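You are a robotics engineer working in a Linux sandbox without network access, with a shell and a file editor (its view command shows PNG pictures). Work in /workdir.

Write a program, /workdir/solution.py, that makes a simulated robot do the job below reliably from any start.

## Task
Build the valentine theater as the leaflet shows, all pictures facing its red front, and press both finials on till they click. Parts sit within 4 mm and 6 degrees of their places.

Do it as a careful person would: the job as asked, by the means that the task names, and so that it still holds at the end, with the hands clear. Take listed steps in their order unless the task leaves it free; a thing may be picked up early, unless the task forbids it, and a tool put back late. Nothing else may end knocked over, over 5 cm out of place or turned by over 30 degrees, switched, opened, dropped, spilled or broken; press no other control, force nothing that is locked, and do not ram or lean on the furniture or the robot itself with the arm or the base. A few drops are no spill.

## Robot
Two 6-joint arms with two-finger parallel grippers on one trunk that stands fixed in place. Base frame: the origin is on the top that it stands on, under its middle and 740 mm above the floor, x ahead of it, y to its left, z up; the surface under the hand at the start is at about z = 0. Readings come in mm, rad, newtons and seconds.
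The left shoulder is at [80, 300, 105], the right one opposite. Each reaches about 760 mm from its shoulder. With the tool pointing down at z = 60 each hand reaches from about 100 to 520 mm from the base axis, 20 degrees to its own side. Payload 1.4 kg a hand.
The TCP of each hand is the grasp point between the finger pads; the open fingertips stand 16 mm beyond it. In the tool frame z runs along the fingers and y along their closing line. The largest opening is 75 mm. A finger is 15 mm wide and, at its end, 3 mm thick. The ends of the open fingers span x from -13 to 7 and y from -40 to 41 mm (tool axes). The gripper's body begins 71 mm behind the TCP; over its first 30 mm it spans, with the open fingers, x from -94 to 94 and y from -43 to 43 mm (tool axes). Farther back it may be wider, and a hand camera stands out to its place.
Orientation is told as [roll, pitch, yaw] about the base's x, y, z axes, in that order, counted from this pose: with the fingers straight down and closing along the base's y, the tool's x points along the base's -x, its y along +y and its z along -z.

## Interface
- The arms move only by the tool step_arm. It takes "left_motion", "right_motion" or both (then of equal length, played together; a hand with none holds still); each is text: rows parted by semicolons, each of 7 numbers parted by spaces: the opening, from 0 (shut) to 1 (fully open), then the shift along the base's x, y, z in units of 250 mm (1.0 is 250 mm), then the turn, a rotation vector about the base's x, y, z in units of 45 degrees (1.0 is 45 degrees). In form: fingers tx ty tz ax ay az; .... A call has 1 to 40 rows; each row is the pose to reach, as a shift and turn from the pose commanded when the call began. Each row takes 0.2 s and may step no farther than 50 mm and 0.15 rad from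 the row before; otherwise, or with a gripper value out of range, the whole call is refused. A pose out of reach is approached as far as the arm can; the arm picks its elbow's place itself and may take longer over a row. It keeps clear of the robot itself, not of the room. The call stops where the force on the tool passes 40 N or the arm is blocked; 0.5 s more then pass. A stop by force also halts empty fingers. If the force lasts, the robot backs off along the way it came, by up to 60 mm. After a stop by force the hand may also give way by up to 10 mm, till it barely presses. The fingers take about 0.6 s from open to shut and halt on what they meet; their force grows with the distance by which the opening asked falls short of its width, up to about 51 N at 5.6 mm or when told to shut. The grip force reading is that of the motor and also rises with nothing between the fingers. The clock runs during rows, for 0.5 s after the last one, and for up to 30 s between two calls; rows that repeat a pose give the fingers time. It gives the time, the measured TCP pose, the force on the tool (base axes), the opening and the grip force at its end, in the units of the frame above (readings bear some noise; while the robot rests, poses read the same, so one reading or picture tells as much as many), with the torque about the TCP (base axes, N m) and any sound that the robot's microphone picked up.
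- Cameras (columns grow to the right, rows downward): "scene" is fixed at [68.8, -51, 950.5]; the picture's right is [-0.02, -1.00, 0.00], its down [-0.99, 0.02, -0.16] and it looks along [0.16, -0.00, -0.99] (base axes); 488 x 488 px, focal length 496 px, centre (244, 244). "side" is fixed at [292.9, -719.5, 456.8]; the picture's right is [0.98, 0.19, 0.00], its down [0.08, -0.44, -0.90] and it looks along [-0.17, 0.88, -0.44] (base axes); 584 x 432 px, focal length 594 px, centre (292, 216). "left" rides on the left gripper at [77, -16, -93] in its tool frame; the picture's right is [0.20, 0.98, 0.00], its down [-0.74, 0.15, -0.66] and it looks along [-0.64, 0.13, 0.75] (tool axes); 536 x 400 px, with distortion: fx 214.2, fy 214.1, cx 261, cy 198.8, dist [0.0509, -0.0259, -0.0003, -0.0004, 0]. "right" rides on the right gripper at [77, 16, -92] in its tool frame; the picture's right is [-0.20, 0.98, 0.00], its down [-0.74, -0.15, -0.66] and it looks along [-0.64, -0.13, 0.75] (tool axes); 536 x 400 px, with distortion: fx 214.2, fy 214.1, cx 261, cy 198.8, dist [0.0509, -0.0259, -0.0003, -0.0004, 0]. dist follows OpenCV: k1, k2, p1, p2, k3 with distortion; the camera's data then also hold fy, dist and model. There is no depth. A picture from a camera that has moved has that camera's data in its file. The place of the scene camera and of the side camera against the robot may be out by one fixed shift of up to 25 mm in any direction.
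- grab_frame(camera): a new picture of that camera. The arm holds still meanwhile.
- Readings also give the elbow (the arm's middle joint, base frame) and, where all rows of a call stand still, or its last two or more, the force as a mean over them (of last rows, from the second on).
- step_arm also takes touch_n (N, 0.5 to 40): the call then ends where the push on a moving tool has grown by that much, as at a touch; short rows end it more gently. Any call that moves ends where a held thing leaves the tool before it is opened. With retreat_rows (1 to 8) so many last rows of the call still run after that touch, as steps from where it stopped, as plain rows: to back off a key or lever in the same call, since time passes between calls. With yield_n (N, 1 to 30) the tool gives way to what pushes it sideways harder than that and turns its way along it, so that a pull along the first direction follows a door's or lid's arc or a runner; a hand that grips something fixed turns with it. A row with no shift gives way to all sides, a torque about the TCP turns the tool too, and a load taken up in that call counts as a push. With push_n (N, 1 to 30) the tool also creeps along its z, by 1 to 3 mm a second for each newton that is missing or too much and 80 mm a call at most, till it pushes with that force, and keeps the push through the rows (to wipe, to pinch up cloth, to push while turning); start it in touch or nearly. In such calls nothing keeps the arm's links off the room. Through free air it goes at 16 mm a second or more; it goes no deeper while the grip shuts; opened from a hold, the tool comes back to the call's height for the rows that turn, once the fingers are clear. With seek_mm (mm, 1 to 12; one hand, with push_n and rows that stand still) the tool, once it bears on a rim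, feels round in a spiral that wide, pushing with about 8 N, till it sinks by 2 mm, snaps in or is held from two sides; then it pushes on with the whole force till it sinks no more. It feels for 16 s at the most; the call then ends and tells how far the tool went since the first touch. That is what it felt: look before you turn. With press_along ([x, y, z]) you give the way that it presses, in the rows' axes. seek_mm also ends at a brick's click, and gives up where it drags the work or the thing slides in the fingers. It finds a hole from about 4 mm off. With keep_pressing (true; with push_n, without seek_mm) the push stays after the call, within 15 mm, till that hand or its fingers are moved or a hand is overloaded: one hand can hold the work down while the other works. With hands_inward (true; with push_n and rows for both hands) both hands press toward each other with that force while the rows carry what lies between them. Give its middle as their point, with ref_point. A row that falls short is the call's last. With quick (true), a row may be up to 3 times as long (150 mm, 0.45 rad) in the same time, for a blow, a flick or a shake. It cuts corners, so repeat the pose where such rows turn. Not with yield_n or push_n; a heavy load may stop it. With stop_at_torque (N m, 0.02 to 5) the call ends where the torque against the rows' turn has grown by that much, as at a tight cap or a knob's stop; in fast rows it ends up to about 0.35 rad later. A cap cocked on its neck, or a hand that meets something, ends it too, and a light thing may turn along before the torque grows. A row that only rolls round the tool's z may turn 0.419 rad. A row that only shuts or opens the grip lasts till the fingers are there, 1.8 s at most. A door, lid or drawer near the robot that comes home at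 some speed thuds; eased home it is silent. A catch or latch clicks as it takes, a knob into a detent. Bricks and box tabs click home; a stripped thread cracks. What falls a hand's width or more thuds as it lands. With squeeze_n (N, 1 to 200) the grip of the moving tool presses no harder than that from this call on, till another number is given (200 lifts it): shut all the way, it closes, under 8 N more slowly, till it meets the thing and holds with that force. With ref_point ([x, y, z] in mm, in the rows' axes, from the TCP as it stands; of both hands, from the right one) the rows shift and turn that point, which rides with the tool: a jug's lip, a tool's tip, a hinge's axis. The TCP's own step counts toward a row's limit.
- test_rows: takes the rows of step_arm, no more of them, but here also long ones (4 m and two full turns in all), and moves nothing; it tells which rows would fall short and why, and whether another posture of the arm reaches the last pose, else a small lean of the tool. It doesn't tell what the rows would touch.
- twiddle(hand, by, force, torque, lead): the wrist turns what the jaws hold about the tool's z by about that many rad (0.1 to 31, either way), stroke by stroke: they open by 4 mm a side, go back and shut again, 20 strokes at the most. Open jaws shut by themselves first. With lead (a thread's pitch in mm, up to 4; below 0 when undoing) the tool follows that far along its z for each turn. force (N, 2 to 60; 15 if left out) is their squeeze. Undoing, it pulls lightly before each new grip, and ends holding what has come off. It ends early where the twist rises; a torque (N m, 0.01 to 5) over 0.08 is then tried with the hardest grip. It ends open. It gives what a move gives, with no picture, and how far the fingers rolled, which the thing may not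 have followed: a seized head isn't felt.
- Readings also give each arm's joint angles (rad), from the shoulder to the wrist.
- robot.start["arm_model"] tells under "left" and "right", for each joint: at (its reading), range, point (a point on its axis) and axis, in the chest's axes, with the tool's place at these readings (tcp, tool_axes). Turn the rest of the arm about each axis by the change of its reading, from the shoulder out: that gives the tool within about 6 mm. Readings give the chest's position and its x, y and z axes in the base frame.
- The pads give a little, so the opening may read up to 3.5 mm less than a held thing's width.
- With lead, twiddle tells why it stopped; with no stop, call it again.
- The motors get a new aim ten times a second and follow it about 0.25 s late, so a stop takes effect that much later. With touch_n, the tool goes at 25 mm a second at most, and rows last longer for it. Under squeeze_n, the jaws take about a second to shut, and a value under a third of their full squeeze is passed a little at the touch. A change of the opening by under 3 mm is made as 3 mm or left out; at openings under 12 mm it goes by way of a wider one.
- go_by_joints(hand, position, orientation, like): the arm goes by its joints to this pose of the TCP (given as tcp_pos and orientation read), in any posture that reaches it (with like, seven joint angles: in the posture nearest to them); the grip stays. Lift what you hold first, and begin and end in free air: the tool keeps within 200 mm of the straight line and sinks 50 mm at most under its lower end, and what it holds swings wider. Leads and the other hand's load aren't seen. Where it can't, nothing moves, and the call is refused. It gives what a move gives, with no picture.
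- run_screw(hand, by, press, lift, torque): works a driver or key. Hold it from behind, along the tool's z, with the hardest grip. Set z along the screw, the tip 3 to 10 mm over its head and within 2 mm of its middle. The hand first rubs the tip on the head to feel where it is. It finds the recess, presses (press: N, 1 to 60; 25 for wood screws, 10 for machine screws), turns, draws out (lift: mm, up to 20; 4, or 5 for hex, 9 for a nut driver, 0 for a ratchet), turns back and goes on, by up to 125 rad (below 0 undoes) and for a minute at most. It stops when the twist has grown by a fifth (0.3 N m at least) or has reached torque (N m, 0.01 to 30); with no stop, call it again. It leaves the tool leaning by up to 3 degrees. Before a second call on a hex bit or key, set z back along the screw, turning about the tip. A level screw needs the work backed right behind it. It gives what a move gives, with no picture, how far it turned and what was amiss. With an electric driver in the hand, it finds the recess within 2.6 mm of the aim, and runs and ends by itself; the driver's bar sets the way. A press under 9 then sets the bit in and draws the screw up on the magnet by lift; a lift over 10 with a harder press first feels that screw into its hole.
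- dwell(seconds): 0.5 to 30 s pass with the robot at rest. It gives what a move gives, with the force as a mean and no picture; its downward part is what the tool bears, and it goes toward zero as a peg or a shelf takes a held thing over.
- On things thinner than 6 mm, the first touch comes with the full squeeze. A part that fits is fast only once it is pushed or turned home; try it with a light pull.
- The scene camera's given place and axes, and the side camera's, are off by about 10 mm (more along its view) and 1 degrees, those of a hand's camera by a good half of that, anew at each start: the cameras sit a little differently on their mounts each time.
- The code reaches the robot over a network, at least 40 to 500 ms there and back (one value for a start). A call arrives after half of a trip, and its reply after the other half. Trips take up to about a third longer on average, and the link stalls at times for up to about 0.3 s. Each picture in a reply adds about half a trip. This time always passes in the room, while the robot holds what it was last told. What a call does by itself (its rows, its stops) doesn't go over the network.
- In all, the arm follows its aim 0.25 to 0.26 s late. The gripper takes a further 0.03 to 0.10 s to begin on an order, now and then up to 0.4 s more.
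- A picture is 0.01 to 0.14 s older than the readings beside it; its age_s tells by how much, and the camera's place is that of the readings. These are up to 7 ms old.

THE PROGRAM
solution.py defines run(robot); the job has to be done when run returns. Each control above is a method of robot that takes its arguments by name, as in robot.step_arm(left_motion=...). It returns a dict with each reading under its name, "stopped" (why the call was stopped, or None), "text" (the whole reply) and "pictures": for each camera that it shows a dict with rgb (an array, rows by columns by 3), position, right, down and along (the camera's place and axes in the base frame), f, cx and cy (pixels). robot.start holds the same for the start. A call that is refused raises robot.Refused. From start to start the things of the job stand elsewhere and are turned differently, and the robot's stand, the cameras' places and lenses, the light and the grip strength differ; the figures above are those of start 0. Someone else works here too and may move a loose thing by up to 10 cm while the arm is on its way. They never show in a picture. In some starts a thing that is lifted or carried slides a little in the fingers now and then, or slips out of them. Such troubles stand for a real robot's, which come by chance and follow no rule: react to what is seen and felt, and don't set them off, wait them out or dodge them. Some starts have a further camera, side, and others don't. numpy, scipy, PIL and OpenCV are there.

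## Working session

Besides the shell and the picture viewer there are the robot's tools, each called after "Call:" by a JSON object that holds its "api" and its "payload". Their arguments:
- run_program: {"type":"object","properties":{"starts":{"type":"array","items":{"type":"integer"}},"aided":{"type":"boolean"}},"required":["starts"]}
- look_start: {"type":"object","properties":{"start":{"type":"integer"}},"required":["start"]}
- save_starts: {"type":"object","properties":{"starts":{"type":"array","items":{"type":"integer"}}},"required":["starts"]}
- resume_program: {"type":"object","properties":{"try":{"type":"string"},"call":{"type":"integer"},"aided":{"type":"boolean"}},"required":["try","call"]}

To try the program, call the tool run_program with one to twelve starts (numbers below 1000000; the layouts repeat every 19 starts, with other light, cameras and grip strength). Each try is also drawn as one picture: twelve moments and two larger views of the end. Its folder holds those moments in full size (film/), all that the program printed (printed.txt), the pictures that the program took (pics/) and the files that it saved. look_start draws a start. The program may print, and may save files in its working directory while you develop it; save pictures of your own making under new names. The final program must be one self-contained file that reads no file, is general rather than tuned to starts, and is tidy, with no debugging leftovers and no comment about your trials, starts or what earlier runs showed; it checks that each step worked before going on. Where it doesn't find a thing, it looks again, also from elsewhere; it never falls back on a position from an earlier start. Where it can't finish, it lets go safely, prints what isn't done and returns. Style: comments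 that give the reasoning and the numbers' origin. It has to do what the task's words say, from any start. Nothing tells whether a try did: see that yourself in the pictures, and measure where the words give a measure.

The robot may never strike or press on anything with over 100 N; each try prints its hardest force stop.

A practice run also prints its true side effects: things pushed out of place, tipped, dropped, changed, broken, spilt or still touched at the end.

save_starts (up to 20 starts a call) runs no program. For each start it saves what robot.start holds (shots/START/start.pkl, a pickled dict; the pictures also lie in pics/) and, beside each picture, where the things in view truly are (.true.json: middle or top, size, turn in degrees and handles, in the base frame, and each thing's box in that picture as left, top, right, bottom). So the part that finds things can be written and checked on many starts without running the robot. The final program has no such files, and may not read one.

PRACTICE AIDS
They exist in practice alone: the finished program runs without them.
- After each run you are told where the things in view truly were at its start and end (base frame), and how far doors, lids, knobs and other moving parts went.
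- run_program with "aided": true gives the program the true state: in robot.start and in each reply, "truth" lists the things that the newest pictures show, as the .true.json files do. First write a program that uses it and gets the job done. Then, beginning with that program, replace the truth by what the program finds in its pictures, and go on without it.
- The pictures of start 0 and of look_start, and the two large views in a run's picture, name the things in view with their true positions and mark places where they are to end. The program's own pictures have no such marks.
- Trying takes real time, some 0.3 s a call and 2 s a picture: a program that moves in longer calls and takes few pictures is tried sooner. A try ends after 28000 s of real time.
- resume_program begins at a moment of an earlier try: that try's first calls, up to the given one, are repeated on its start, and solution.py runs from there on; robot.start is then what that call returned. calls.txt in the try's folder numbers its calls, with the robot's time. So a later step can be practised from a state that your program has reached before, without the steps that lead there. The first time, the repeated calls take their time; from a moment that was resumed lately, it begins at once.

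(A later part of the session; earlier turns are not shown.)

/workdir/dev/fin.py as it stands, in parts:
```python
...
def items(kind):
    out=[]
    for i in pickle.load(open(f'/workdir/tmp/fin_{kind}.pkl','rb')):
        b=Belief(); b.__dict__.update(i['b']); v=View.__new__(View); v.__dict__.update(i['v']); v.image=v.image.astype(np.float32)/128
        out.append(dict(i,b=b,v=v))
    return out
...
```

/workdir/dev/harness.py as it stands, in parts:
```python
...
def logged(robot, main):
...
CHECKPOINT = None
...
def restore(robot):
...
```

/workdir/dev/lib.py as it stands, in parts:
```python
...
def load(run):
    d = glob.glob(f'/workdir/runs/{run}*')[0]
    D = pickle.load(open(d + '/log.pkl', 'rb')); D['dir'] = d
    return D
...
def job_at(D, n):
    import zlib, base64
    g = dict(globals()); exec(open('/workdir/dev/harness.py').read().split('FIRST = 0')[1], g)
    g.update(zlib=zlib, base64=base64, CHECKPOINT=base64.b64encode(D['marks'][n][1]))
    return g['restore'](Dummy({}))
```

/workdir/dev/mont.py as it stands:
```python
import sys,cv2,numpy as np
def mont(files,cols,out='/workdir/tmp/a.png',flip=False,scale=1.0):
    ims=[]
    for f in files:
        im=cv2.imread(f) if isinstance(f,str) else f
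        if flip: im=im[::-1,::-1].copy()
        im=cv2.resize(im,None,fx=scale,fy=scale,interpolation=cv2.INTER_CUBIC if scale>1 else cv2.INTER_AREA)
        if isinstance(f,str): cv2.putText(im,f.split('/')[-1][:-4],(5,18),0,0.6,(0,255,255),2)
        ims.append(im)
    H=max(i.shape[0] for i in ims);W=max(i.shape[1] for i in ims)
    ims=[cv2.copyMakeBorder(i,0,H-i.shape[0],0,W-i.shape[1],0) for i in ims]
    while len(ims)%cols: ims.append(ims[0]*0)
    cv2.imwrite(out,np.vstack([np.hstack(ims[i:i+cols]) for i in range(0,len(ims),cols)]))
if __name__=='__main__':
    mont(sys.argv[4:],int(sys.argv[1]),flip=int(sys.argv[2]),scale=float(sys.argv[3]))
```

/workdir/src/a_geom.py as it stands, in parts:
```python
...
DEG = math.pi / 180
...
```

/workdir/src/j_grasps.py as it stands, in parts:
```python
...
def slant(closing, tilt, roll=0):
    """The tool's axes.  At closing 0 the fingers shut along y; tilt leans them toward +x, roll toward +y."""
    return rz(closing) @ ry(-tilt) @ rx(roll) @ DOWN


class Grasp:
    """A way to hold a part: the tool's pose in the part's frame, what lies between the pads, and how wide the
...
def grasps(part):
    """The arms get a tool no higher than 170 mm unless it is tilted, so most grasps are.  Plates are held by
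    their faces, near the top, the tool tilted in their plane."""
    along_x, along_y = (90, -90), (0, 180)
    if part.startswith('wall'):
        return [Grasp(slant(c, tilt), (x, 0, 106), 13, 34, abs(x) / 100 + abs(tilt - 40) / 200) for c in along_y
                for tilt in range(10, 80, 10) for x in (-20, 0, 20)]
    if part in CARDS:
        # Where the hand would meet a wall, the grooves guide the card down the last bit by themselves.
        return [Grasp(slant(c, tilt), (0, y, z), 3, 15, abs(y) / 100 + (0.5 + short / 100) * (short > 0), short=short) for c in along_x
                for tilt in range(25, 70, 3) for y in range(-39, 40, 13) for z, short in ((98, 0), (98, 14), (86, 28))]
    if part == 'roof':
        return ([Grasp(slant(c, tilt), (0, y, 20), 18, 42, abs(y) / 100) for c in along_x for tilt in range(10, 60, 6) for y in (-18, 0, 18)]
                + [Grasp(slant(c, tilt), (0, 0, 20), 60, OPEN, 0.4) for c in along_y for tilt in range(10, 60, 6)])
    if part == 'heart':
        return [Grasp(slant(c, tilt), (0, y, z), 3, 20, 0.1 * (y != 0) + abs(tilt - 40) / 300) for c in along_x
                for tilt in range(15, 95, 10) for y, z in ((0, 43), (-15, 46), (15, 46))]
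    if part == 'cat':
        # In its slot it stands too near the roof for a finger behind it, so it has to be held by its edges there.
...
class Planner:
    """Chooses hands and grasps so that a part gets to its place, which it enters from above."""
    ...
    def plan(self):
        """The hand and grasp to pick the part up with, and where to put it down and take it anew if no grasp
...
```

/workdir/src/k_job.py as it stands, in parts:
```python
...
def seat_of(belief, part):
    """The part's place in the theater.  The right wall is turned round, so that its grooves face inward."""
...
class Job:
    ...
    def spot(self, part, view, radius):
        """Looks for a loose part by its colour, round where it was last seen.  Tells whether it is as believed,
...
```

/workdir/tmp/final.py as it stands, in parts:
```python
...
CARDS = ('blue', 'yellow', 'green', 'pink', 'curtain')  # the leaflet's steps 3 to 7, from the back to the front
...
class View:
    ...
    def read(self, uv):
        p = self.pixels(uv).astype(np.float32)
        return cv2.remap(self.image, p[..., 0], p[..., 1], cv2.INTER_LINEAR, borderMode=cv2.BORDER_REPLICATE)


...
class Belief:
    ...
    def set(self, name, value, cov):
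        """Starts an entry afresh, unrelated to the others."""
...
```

View /workdir/runs/018_start61/film.png

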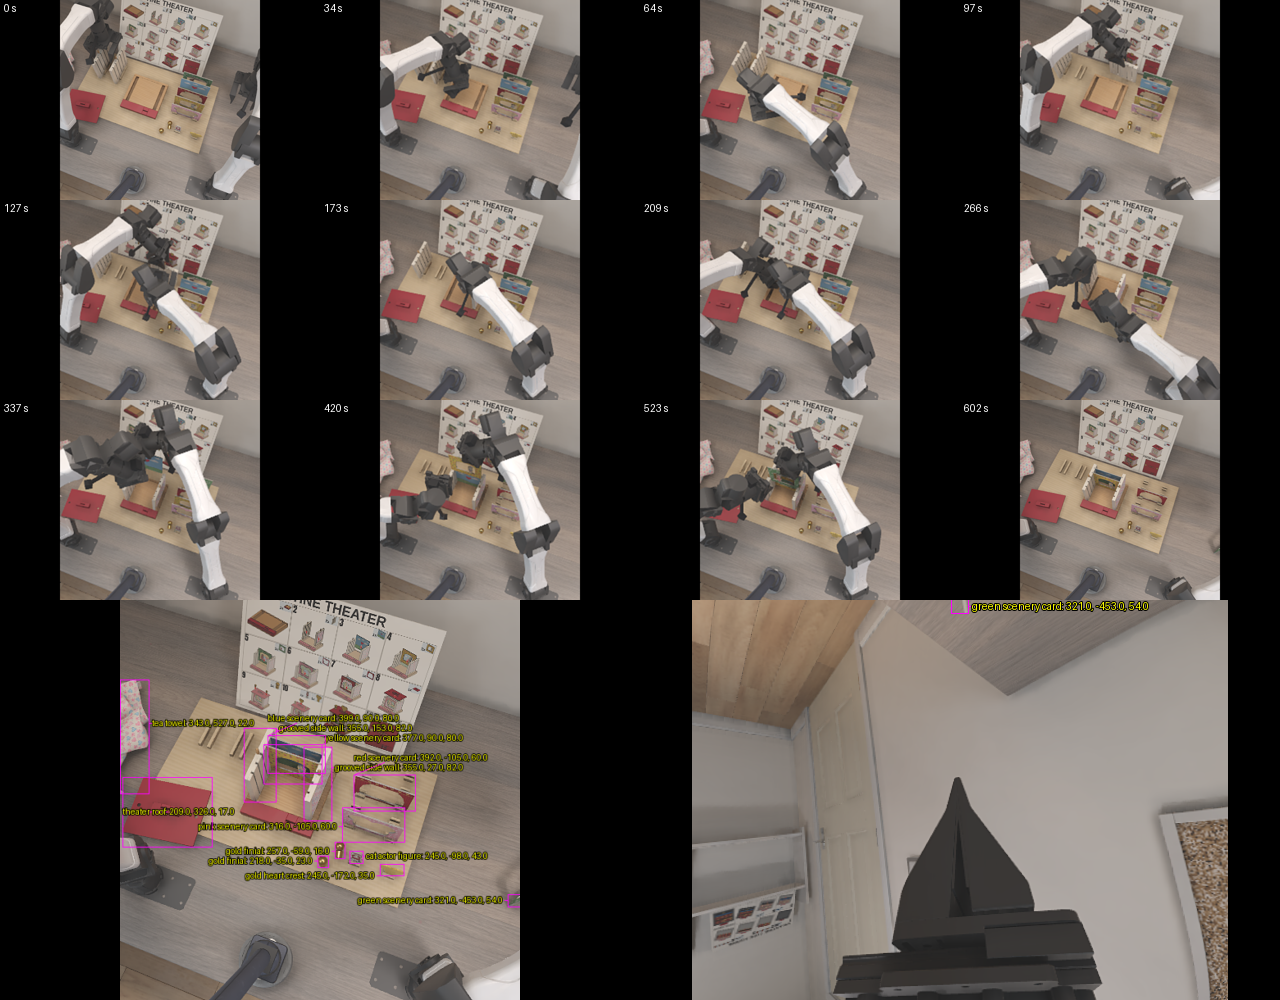

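```bash
cd /workdir; cat > dev/full.py <<'EOF'
main = run
_Job = Job
def main_(robot):
    global Job
    if CHECKPOINT:
        J = restore(robot); _Job.prepare = lambda self: None
        Job = lambda robot: J
    main(robot)
def run(robot):
    logged(robot, main_)
EOF
python3 - <<'EOF'
def sub(f,a,b):
    s=open(f).read(); assert s.count(a)==1,(f,a,s.count(a)); open(f,'w').write(s.replace(a,b))
f='src/j_grasps.py'
sub(f,"""        return [Grasp(slant(c, tilt), (x, 0, 106), 13, 34, abs(x) / 100 + abs(tilt - 40) / 200) for c in along_y
                for tilt in range(10, 80, 10) for x in (-20, 0, 20)]""","""        return [Grasp(slant(c, tilt), (x, 0, z), 13, 34, abs(x) / 100 + abs(tilt - 40) / 200 + (z - 98) / 30) for c in along_y
                for tilt in range(10, 80, 10) for x in (-20, 0, 20) for z in (98, 106)]""")
sub(f,"""        return [Grasp(slant(c, tilt), (0, y, z), 3, 15, abs(y) / 100 + (0.5 + short / 100) * (short > 0), short=short) for c in along_x
                for tilt in range(25, 70, 3) for y in range(-39, 40, 13) for z, short in ((98, 0), (98, 14), (86, 28))]""",
"""        return [Grasp(slant(c, tilt), (0, y, z), 3, 15, abs(y) / 100 + cost, short=short) for c in along_x
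                for tilt in range(25, 70, 3) for y in range(-39, 40, 13)
                for z, short, cost in ((92, 0, 0), (98, 0, 0.3), (92, 14, 0.7), (98, 14, 0.9), (86, 28, 1.0))]""")
EOF
cat > dev/t53.py <<'EOF'
exec(open('/workdir/dev/lib.py').read())
def desc(g):
    z=g.T[:3,2]; return 'hd%d t%d y%d z%d s%d'%(round(math.atan2(-g.T[0,1],g.T[1,1])/DEG),round(math.acos(-z[2])/DEG),g.spot[0]+g.spot[1],g.spot[2],g.short)
for run in sys.argv[1:]:
    D=load(run); out=[]; seen=set()
    for n,(label,_) in D['marks'].items():
        if label in CARDS+('wall_a','wall_b') and (label not in seen or label=='wall_a'):
            seen.add(label); job=job_at(D,n); P=Planner(job.belief,label,seat_of(job.belief,label)); t=time.time(); p=P.plan()
            out.append('%s %s %s %s%s %.0fs'%(label,p[0][0],desc(p[1]),P.note,' R' if p[2] is not None else '',time.time()-t))
    print(run,' | '.join(out),flush=True)
EOF
(python3 dev/t53.py 017_start56 017_start58 017_start59 017_start60 > tmp/o1 &  python3 dev/t53.py 017_start61 017_start62 017_start63 015_start27 > tmp/o2; wait); cat tmp/o1 tmp/o2
```

```text
017_start56 wall_a l hd0 t50 y0 z98 s0 (3.35, 1) R 0s | wall_a r hd180 t30 y0 z98 s0 3.35 0s | wall_b l hd0 t40 y0 z98 s0 3.4 0s | blue r hd90 t46 y26 z92 s0 3.05 1s | yellow r hd90 t46 y0 z92 s0 2.76 1s | green r hd90 t43 y0 z92 s0 2.78 1s | pink r hd90 t43 y0 z92 s0 2.7 1s | curtain r hd90 t40 y0 z98 s0 2.87 1s
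017_start58 wall_a l hd0 t40 y0 z98 s0 (3.4, 3) R 0s | wall_a r hd180 t40 y0 z98 s0 3.4 0s | wall_b l hd0 t40 y0 z98 s0 3.4 0s | blue r hd90 t49 y0 z92 s14 2.57 1s | yellow r hd90 t49 y0 z92 s0 2.73 1s | green r hd90 t46 y0 z92 s0 2.65 1s | pink r hd90 t43 y0 z92 s0 2.7 1s | curtain r hd90 t40 y0 z98 s0 2.84 1s
017_start59 wall_a l hd0 t40 y0 z98 s0 (2.67, 429) R 6s | wall_a l hd180 t10 y0 z98 s0 2.69 0s | wall_b l hd0 t50 y0 z98 s0 3.35 0s | blue r hd90 t49 y-13 z92 s14 2.43 0s | yellow r hd90 t49 y-13 z92 s0 2.57 0s | green r hd90 t52 y0 z92 s14 2.58 0s | pink r hd90 t67 y0 z86 s28 2.4 0s | curtain r hd90 t55 y0 z92 s14 2.55 0s
017_start60 wall_a l hd0 t30 y0 z98 s0 (np.float64(3.33), 1) R 0s | wall_a r hd180 t50 y0 z98 s0 3.35 0s | wall_b l hd0 t40 y0 z98 s0 3.4 0s | blue r hd90 t43 y0 z92 s0 3.38 1s | yellow r hd90 t43 y0 z98 s0 2.82 1s | green r hd90 t40 y0 z98 s0 2.88 1s | pink r hd90 t40 y0 z98 s0 2.93 1s | curtain r hd90 t40 y0 z98 s0 2.93 1s
017_start61 wall_a l hd0 t40 y0 z98 s0 (3.13, 4) R 0s | wall_a r hd180 t40 y0 z106 s0 3.11 0s | wall_b l hd0 t40 y0 z98 s0 3.4 0s | blue r hd90 t58 y39 z92 s0 2.11 1s | yellow r hd90 t49 y0 z92 s0 2.74 1s | green r hd90 t46 y0 z92 s0 2.75 1s | pink r hd90 t46 y0 z92 s0 2.75 1s | curtain r hd90 t43 y0 z98 s0 2.8 1s
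017_start62 wall_a l hd0 t40 y0 z98 s0 (3.4, 3) R 0s | wall_a r hd180 t40 y0 z98 s0 3.4 0s | wall_b l hd0 t40 y0 z98 s0 3.4 0s | blue r hd90 t52 y-39 z86 s28 1.65 0s | yellow r hd90 t55 y-13 z98 s14 2.34 0s | green r hd90 t52 y0 z92 s14 2.55 1s | pink r hd90 t49 y0 z86 s28 2.33 1s | curtain r hd90 t49 y0 z92 s0 2.74 1s
017_start63 wall_a r hd0 t40 y0 z98 s0 (3.35, 2) R 0s | wall_a l hd180 t50 y0 z98 s0 3.35 0s | wall_b l hd0 t40 y0 z98 s0 3.4 0s | blue r hd90 t43 y26 z92 s0 2.68 1s | yellow r hd90 t46 y0 z92 s0 2.64 1s | green r hd90 t46 y0 z92 s0 2.56 1s | pink r hd90 t43 y0 z92 s0 2.63 1s | curtain r hd90 t43 y0 z92 s0 2.75 1s
015_start27 wall_a l hd0 t60 y0 z98 s0 (3.3, 1) R 0s | wall_a r hd180 t40 y0 z98 s0 3.4 0s | wall_b l hd0 t40 y0 z98 s0 3.4 0s | blue r hd90 t46 y26 z92 s0 2.57 1s | yellow r hd90 t49 y0 z92 s0 2.63 1s | green r hd90 t46 y0 z92 s0 2.57 1s | pink r hd90 t46 y0 z92 s0 2.67 1s | curtain r hd90 t43 y0 z92 s0 2.71 1s
```

```bash
cd /workdir && ls && ls src dev runs && wc -l src/*.py && cat src/j_grasps.py
```

```text
dev
pics
runs
shots
solution.py
src
src_013
src_016
start0
tmp
dev:
build.py
cal.pkl
calls.py
colours.py
dbg.py
dry.py
exp1.py
exp2.py
exp3.py
exp4.py
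exp5.py
fin.py
final.py
full.py
g.pkl
geo.py
harness.py
kin.py
lib.py
mc.py
mcplot.py
mont.py
old_handover.py
ortho.py
raw.py
sd.sh
show.py
slides.py
t1.py
t10.py
t11.py
t12.py
t13.py
t14.py
t15.py
t16.py
t17.py
t18.py
t19.py
t2.py
t20.py
t21.py
t22.py
t23.py
t24.py
t25.py
t26.py
t27.py
t28.py
t29.py
t3.py
t30.py
t31.py
t32.py
t33.py
t34.py
t35.py
t36.py
t37.py
t38.py
t39.py
t4.py
t5.py
t50.py
t51.py
t52.py
t53.py
t6.py
t7.py
tr.py
views.pkl
vis.py
zoom.py

runs:
002_start2
003_start16
004_start12
004_start13
004_start3
005_start2
005_start8
006_start3
007_start3
008_start3
009_start3
010_start3
011_start3
012_start0
012_start16
012_start2
012_start9
013_start20
013_start23
013_start24
013_start25
013_start26
013_start27
013_start29
013_start30
013_start31
013_start33
013_start34
013_start36
015_start14
015_start17
015_start18
015_start21
015_start23
015_start27
015_start33
015_start34
015_start36
015_start37
016_start21
016_start38
016_start39
016_start40
016_start41
016_start43
016_start44
016_start45
016_start47
016_start48
016_start50
016_start54
017_start39
017_start48
017_start55
017_start56
017_start57
017_start58
017_start59
017_start60
017_start61
017_start62
017_start63
017_start64
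018_start61

src:
a_geom.py
b_model.py
c_vision.py
d_arm.py
e_belief.py
f_space.py
g_hands.py
h_survey.py
i_eyes.py
j_grasps.py
k_job.py
    99 src/a_geom.py
   186 src/b_model.py
   253 src/c_vision.py
    78 src/d_arm.py
   206 src/e_belief.py
   118 src/f_space.py
   128 src/g_hands.py
    54 src/h_survey.py
   111 src/i_eyes.py
   182 src/j_grasps.py
   543 src/k_job.py
  1958 total

# ---------------------------------------------------------------- how to hold each part

LYING = 84.4  # a finial's tilt on its side, from its ball's and its foot's radius


def slant(closing, tilt, roll=0):
    """The tool's axes.  At closing 0 the fingers shut along y; tilt leans them toward +x, roll toward +y."""
    return rz(closing) @ ry(-tilt) @ rx(roll) @ DOWN


class Grasp:
    """A way to hold a part: the tool's pose in the part's frame, what lies between the pads, and how wide the
    fingers go on and off it.  The spot comes to lie past the TCP by deep; the pads' middle is at 5 mm.
    With short, the part is let go that far above its seat.  A rough grasp only serves to move it elsewhere."""

    def __init__(self, R, spot, width, opening, cost=0.0, squeeze=200, deep=5, short=0, rough=False):
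        self.T = pose(R, np.array(spot) - deep * R[:, 2])
        self.spot, self.width, self.opening, self.cost = spot, width, opening, cost
        self.squeeze, self.short, self.rough = squeeze, short, rough


def grasps(part):
    """The arms get a tool no higher than 170 mm unless it is tilted, so most grasps are.  Plates are held by
    their faces, near the top, the tool tilted in their plane."""
    along_x, along_y = (90, -90), (0, 180)
    if part.startswith('wall'):
        return [Grasp(slant(c, tilt), (x, 0, z), 13, 34, abs(x) / 100 + abs(tilt - 40) / 200 + (z - 98) / 30) for c in along_y
                for tilt in range(10, 80, 10) for x in (-20, 0, 20) for z in (98, 106)]
    if part in CARDS:
        # Where the hand would meet a wall, the grooves guide the card down the last bit by themselves.
        return [Grasp(slant(c, tilt), (0, y, z), 3, 15, abs(y) / 100 + cost, short=short) for c in along_x
                for tilt in range(25, 70, 3) for y in range(-39, 40, 13)
                for z, short, cost in ((92, 0, 0), (98, 0, 0.3), (92, 14, 0.7), (98, 14, 0.9), (86, 28, 1.0))]
    if part == 'roof':
        return ([Grasp(slant(c, tilt), (0, y, 20), 18, 42, abs(y) / 100) for c in along_x for tilt in range(10, 60, 6) for y in (-18, 0, 18)]
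                + [Grasp(slant(c, tilt), (0, 0, 20), 60, OPEN, 0.4) for c in along_y for tilt in range(10, 60, 6)])
    if part == 'heart':
        return [Grasp(slant(c, tilt), (0, y, z), 3, 20, 0.1 * (y != 0) + abs(tilt - 40) / 300) for c in along_x
                for tilt in range(15, 95, 10) for y, z in ((0, 43), (-15, 46), (15, 46))]
    if part == 'cat':
        # In its slot it stands too near the roof for a finger behind it, so it has to be held by its edges there.
        return ([Grasp(slant(c, tilt), (0, 0, z), 22, 42, squeeze=25) for c in along_y for tilt in range(35, 80, 5) for z in (49.5, 68)]
                + [Grasp(slant(c, tilt), (0, 0, 64), 3, 18) for c in along_x for tilt in range(-10, 70, 10)])
    # A finial is held at the fingers' ends, or these would meet the board beside one that lies.  Where there is
    # little room, a lying one is taken askew, which turns it a bit, or from end to end.
    ball, tilts = (0, 0, BALL_Z), (-15, 0, 12, 24, 36)
    return ([Grasp(slant(c, tilt), ball, 20, 36, abs(abs(tilt) - 35) / 200, deep=9) for c in range(0, 360, 15) for tilt in range(25, 130, 10)]
            + [Grasp(ry(-LYING) @ slant(c + askew, tilt, roll), ball, 20, 29 + abs(askew) / 5, (abs(askew) + abs(roll)) / 100,
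                     deep=9 + abs(tilt) / 15 + abs(roll) / 5, rough=True)
               for c in along_y for askew in range(-45, 46, 15) for tilt in tilts for roll in ((-12, 0, 12) if abs(tilt) < 13 else (0,))]
            + [Grasp(ry(-LYING) @ slant(c + askew, tilt), (0, 0, 17), 34, 45, 0.4 + abs(askew) / 50, deep=9 + abs(tilt) / 15, rough=True)
               for c in along_x for askew in (-12, 0, 12) for tilt in tilts])


def from_above(T):
    """The tool's poses on its way down to T, and up from it."""
    return [shift(0, 0, z) @ T for z in (26, 13, 0)]


def withdrawal(T):
    """The tool's poses on its way off a seated part."""
    return [shift(0, 0, 24 * share) @ T @ shift(0, 0, -20 * share) for share in (0, 0.3, 0.6, 1)]


def lying(degrees):
    """A finial on its side, its ball toward this heading and its middle over the origin."""
    return pose(rz(degrees) @ ry(LYING), (0, 0, BOARD_TOP + 9.6)) @ shift(0, 0, -17)


def off_board(point):
    """How far a point lies beyond the board's edge; below 0 on the board."""
    return float((np.abs(point[:2]) - (160, 300)).max())


class Planner:
    """Chooses hands and grasps so that a part gets to its place, which it enters from above."""
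    FORK = 10  # the opening for pushing: two points of touch steer better than one

    def __init__(self, belief, part, place):
        self.belief, self.part, self.grasps = belief, part, grasps(part)
        self.spaces, self.known = {}, {}
        self.seats, self.place = place.poses(), place
        self.others = Blocks([(belief.pose(name), ranges) for name in belief.things() if name != part
                              for ranges in SHAPES[name].boxes[name in ('room', 'board'):]])  # all but the ground

    def grade(self, hand, opening, tools, top):
        """From 0 (won't do) to 2 (joints and fingers have all the room that they need); top need only be reached."""
        key = (hand, opening, len(tools), *np.round(np.ravel([top, tools[0]]), 1))  # a round part's seats and grasps repeat
            if key[:2] not in self.spaces:
                self.spaces[key[:2]] = Space(self.belief, hand, opening, without=(self.part, OTHER[hand]))
            space = self.spaces[key[:2]]
            high = leeway(solve(space.base, top) - self.belief.value[hand + ' joints'])
            free, clear = space.rating(tools) if high > 0 else (0, 0)
            self.known[key] = (min(free / 0.3, high / 0.3, 1) + min(clear / 8, 1)) * (free > 0 and clear > 1.5)

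    def best_seat(self, hand, grasp):
        """The grade of the seat that this hand reaches best with this grasp, and its number."""
        grades = [self.grade(hand, grasp.opening, self.place.way_out(shift(0, 0, grasp.short) @ T), shift(0, 0, self.place.rise) @ T)
                  for T in (seat @ grasp.T for seat in self.seats)]
        return max(grades), int(np.argmax(grades))

    def reach(self, hand, grasp, P):
        """The grade for taking the part at P, or for putting it down there; lower if the hand's camera can't see it."""
        tools = from_above(P @ grasp.T)
        grade = self.grade(hand, grasp.opening, tools, tools[0])
        if grade > 0:
            eye = apply(tools[1], self.belief.value[hand + ' camera'][:3, 3])
            grade *= 0.7 if self.others.distance(np.linspace(eye, apply(P, grasp.spot), 16)[:-2]).min() < 4 else 1
        return grade

    def best(self, P, grades):
        """The best (worth, hand, grasp) for reaching the part at P, among grasps that have these other grades."""
        plans = [(0, None, None)]
        for hand in SIDE:
            for k in np.flatnonzero(grades[hand]):
                pair = self.reach(hand, self.grasps[k], P), grades[hand][k]
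                if pair[0] > 0:
                    plans.append((1 + min(pair) + 0.2 * max(pair) - self.grasps[k].cost, hand, self.grasps[k]))
        return max(plans, key=lambda plan: plan[0])

    def rests(self):
        """Other places where the part could be put down for a while.  A finial gets room to roll a little."""
        rng, now, rolls = self.belief.rng, self.belief.pose(self.part), self.part.startswith('finial')
        if self.part in ('cat', 'heart'):
            yield from (shift(x, y, BOARD_TOP) for x in RACK.values() for y in (-150, -240))
        for _ in range(100000 * self.part.startswith(('wall', 'finial', 'roof'))):
            turn = rng.uniform(0, 360)
            P = shift(*rng.uniform((-150, -290), (150, 290)), 0) @ (lying(turn) if rolls else pose(rz(turn), (0, 0, BOARD_TOP)))
            cloud = apply(P, SHAPES[self.part].cloud)
            if ((np.abs(cloud[:, :2]) < np.subtract((152, 292), 10 * rolls)).all() and norm(P[:2, 3] - now[:2, 3]) < 400
                    and self.others.distance(cloud).min() > 14 + 10 * rolls):
                yield P

    def plan(self):
        """The hand and grasp to pick the part up with, and where to put it down and take it anew if no grasp
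        serves both where it is and at its seat.  None if that can't be done either."""
        now = self.belief.pose(self.part)
        seating = {hand: [0 if grasp.rough else self.best_seat(hand, grasp)[0] for grasp in self.grasps] for hand in SIDE}
        worth, hand, grasp = self.best(now, seating)
        if worth > 0:
            self.note = round(worth, 2)  #dev
            return hand, grasp, None
        picking = {hand: np.array([self.reach(hand, grasp, now) for grasp in self.grasps]) for hand in SIDE}
        best = (0,)
        for number, rest in enumerate(self.rests() if np.any(list(picking.values())) else ()):
            if best[0] > max(0, 3.1 - number / 1000) or number > 3000:
                break
            first = self.best(rest, picking)
            if first[0] > best[0]:
                best = max(best, (min(first[0], self.best(rest, seating)[0]), *first[1:], rest), key=lambda plan: plan[0])
        self.note = round(best[0], 2), number if len(best) > 1 else 0  #dev
        return best[1:] or None

    def sweep(self):
        """For a finial that can't be taken where it is: a hand, and the tool's poses that push it to more room."""
        rng, P = self.belief.rng, self.belief.pose(self.part)
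        cloud, middle = apply(P, SHAPES[self.part].cloud), apply(P, (0, 0, 17))
        middle[2] = 9.6 + BOARD_TOP * (off_board(middle) < 0)
        tips, least, best = hand_balls('left', self.FORK)[:2 * len(FINGER_CLOUD), :3], min(9, self.others.distance(middle[None])[0] - 1), (0,)
        for _ in range(6000):
            way, length = rz(rng.uniform(0, 360))[:, 0], rng.uniform(20, 120)
            track = middle + np.outer(np.linspace(0, length, 13), way)
            low, high = self.others.distance(track[-1] + np.array([(0, 0, 0), (0, 0, 70)]))
            worth = min(low, 35) + min(high, 100) / 2 - length / 20
            if worth < best[0] or self.others.distance(track).min() < least or off_board(track[-1]) * np.sign(off_board(middle)) < 15:
                continue
            R = slant(rng.uniform(0, 360), rng.uniform(-15, 35), rng.uniform(-35, 35))
            T = pose(R, middle - R @ (0, 0, 10))
            ends = apply(T, tips)
            T = shift(0, 0, middle[2] - 6.6 - ends[:, 2].min()) @ T  # the fingertips 3 mm over the ground
            behind = (cloud @ way).min() - (ends[ends[:, 2] < ends[:, 2].min() + 18] @ way).max()
            tools = from_above(shift(*(behind - 5) * way) @ T) + [shift(*(behind * way + point - middle)) @ T for point in track[1:]]
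            tools.append(shift(0, 0, 26) @ shift(*-3 * way) @ tools[-1])
            for hand in SIDE:
                if self.grade(hand, self.FORK, tools, tools[0]) > 0.6:
                    best = worth, hand, tools
        if best[0] == 0:
            raise Trouble(f'no hand can get at the {self.part}')
        return best[1:]
```

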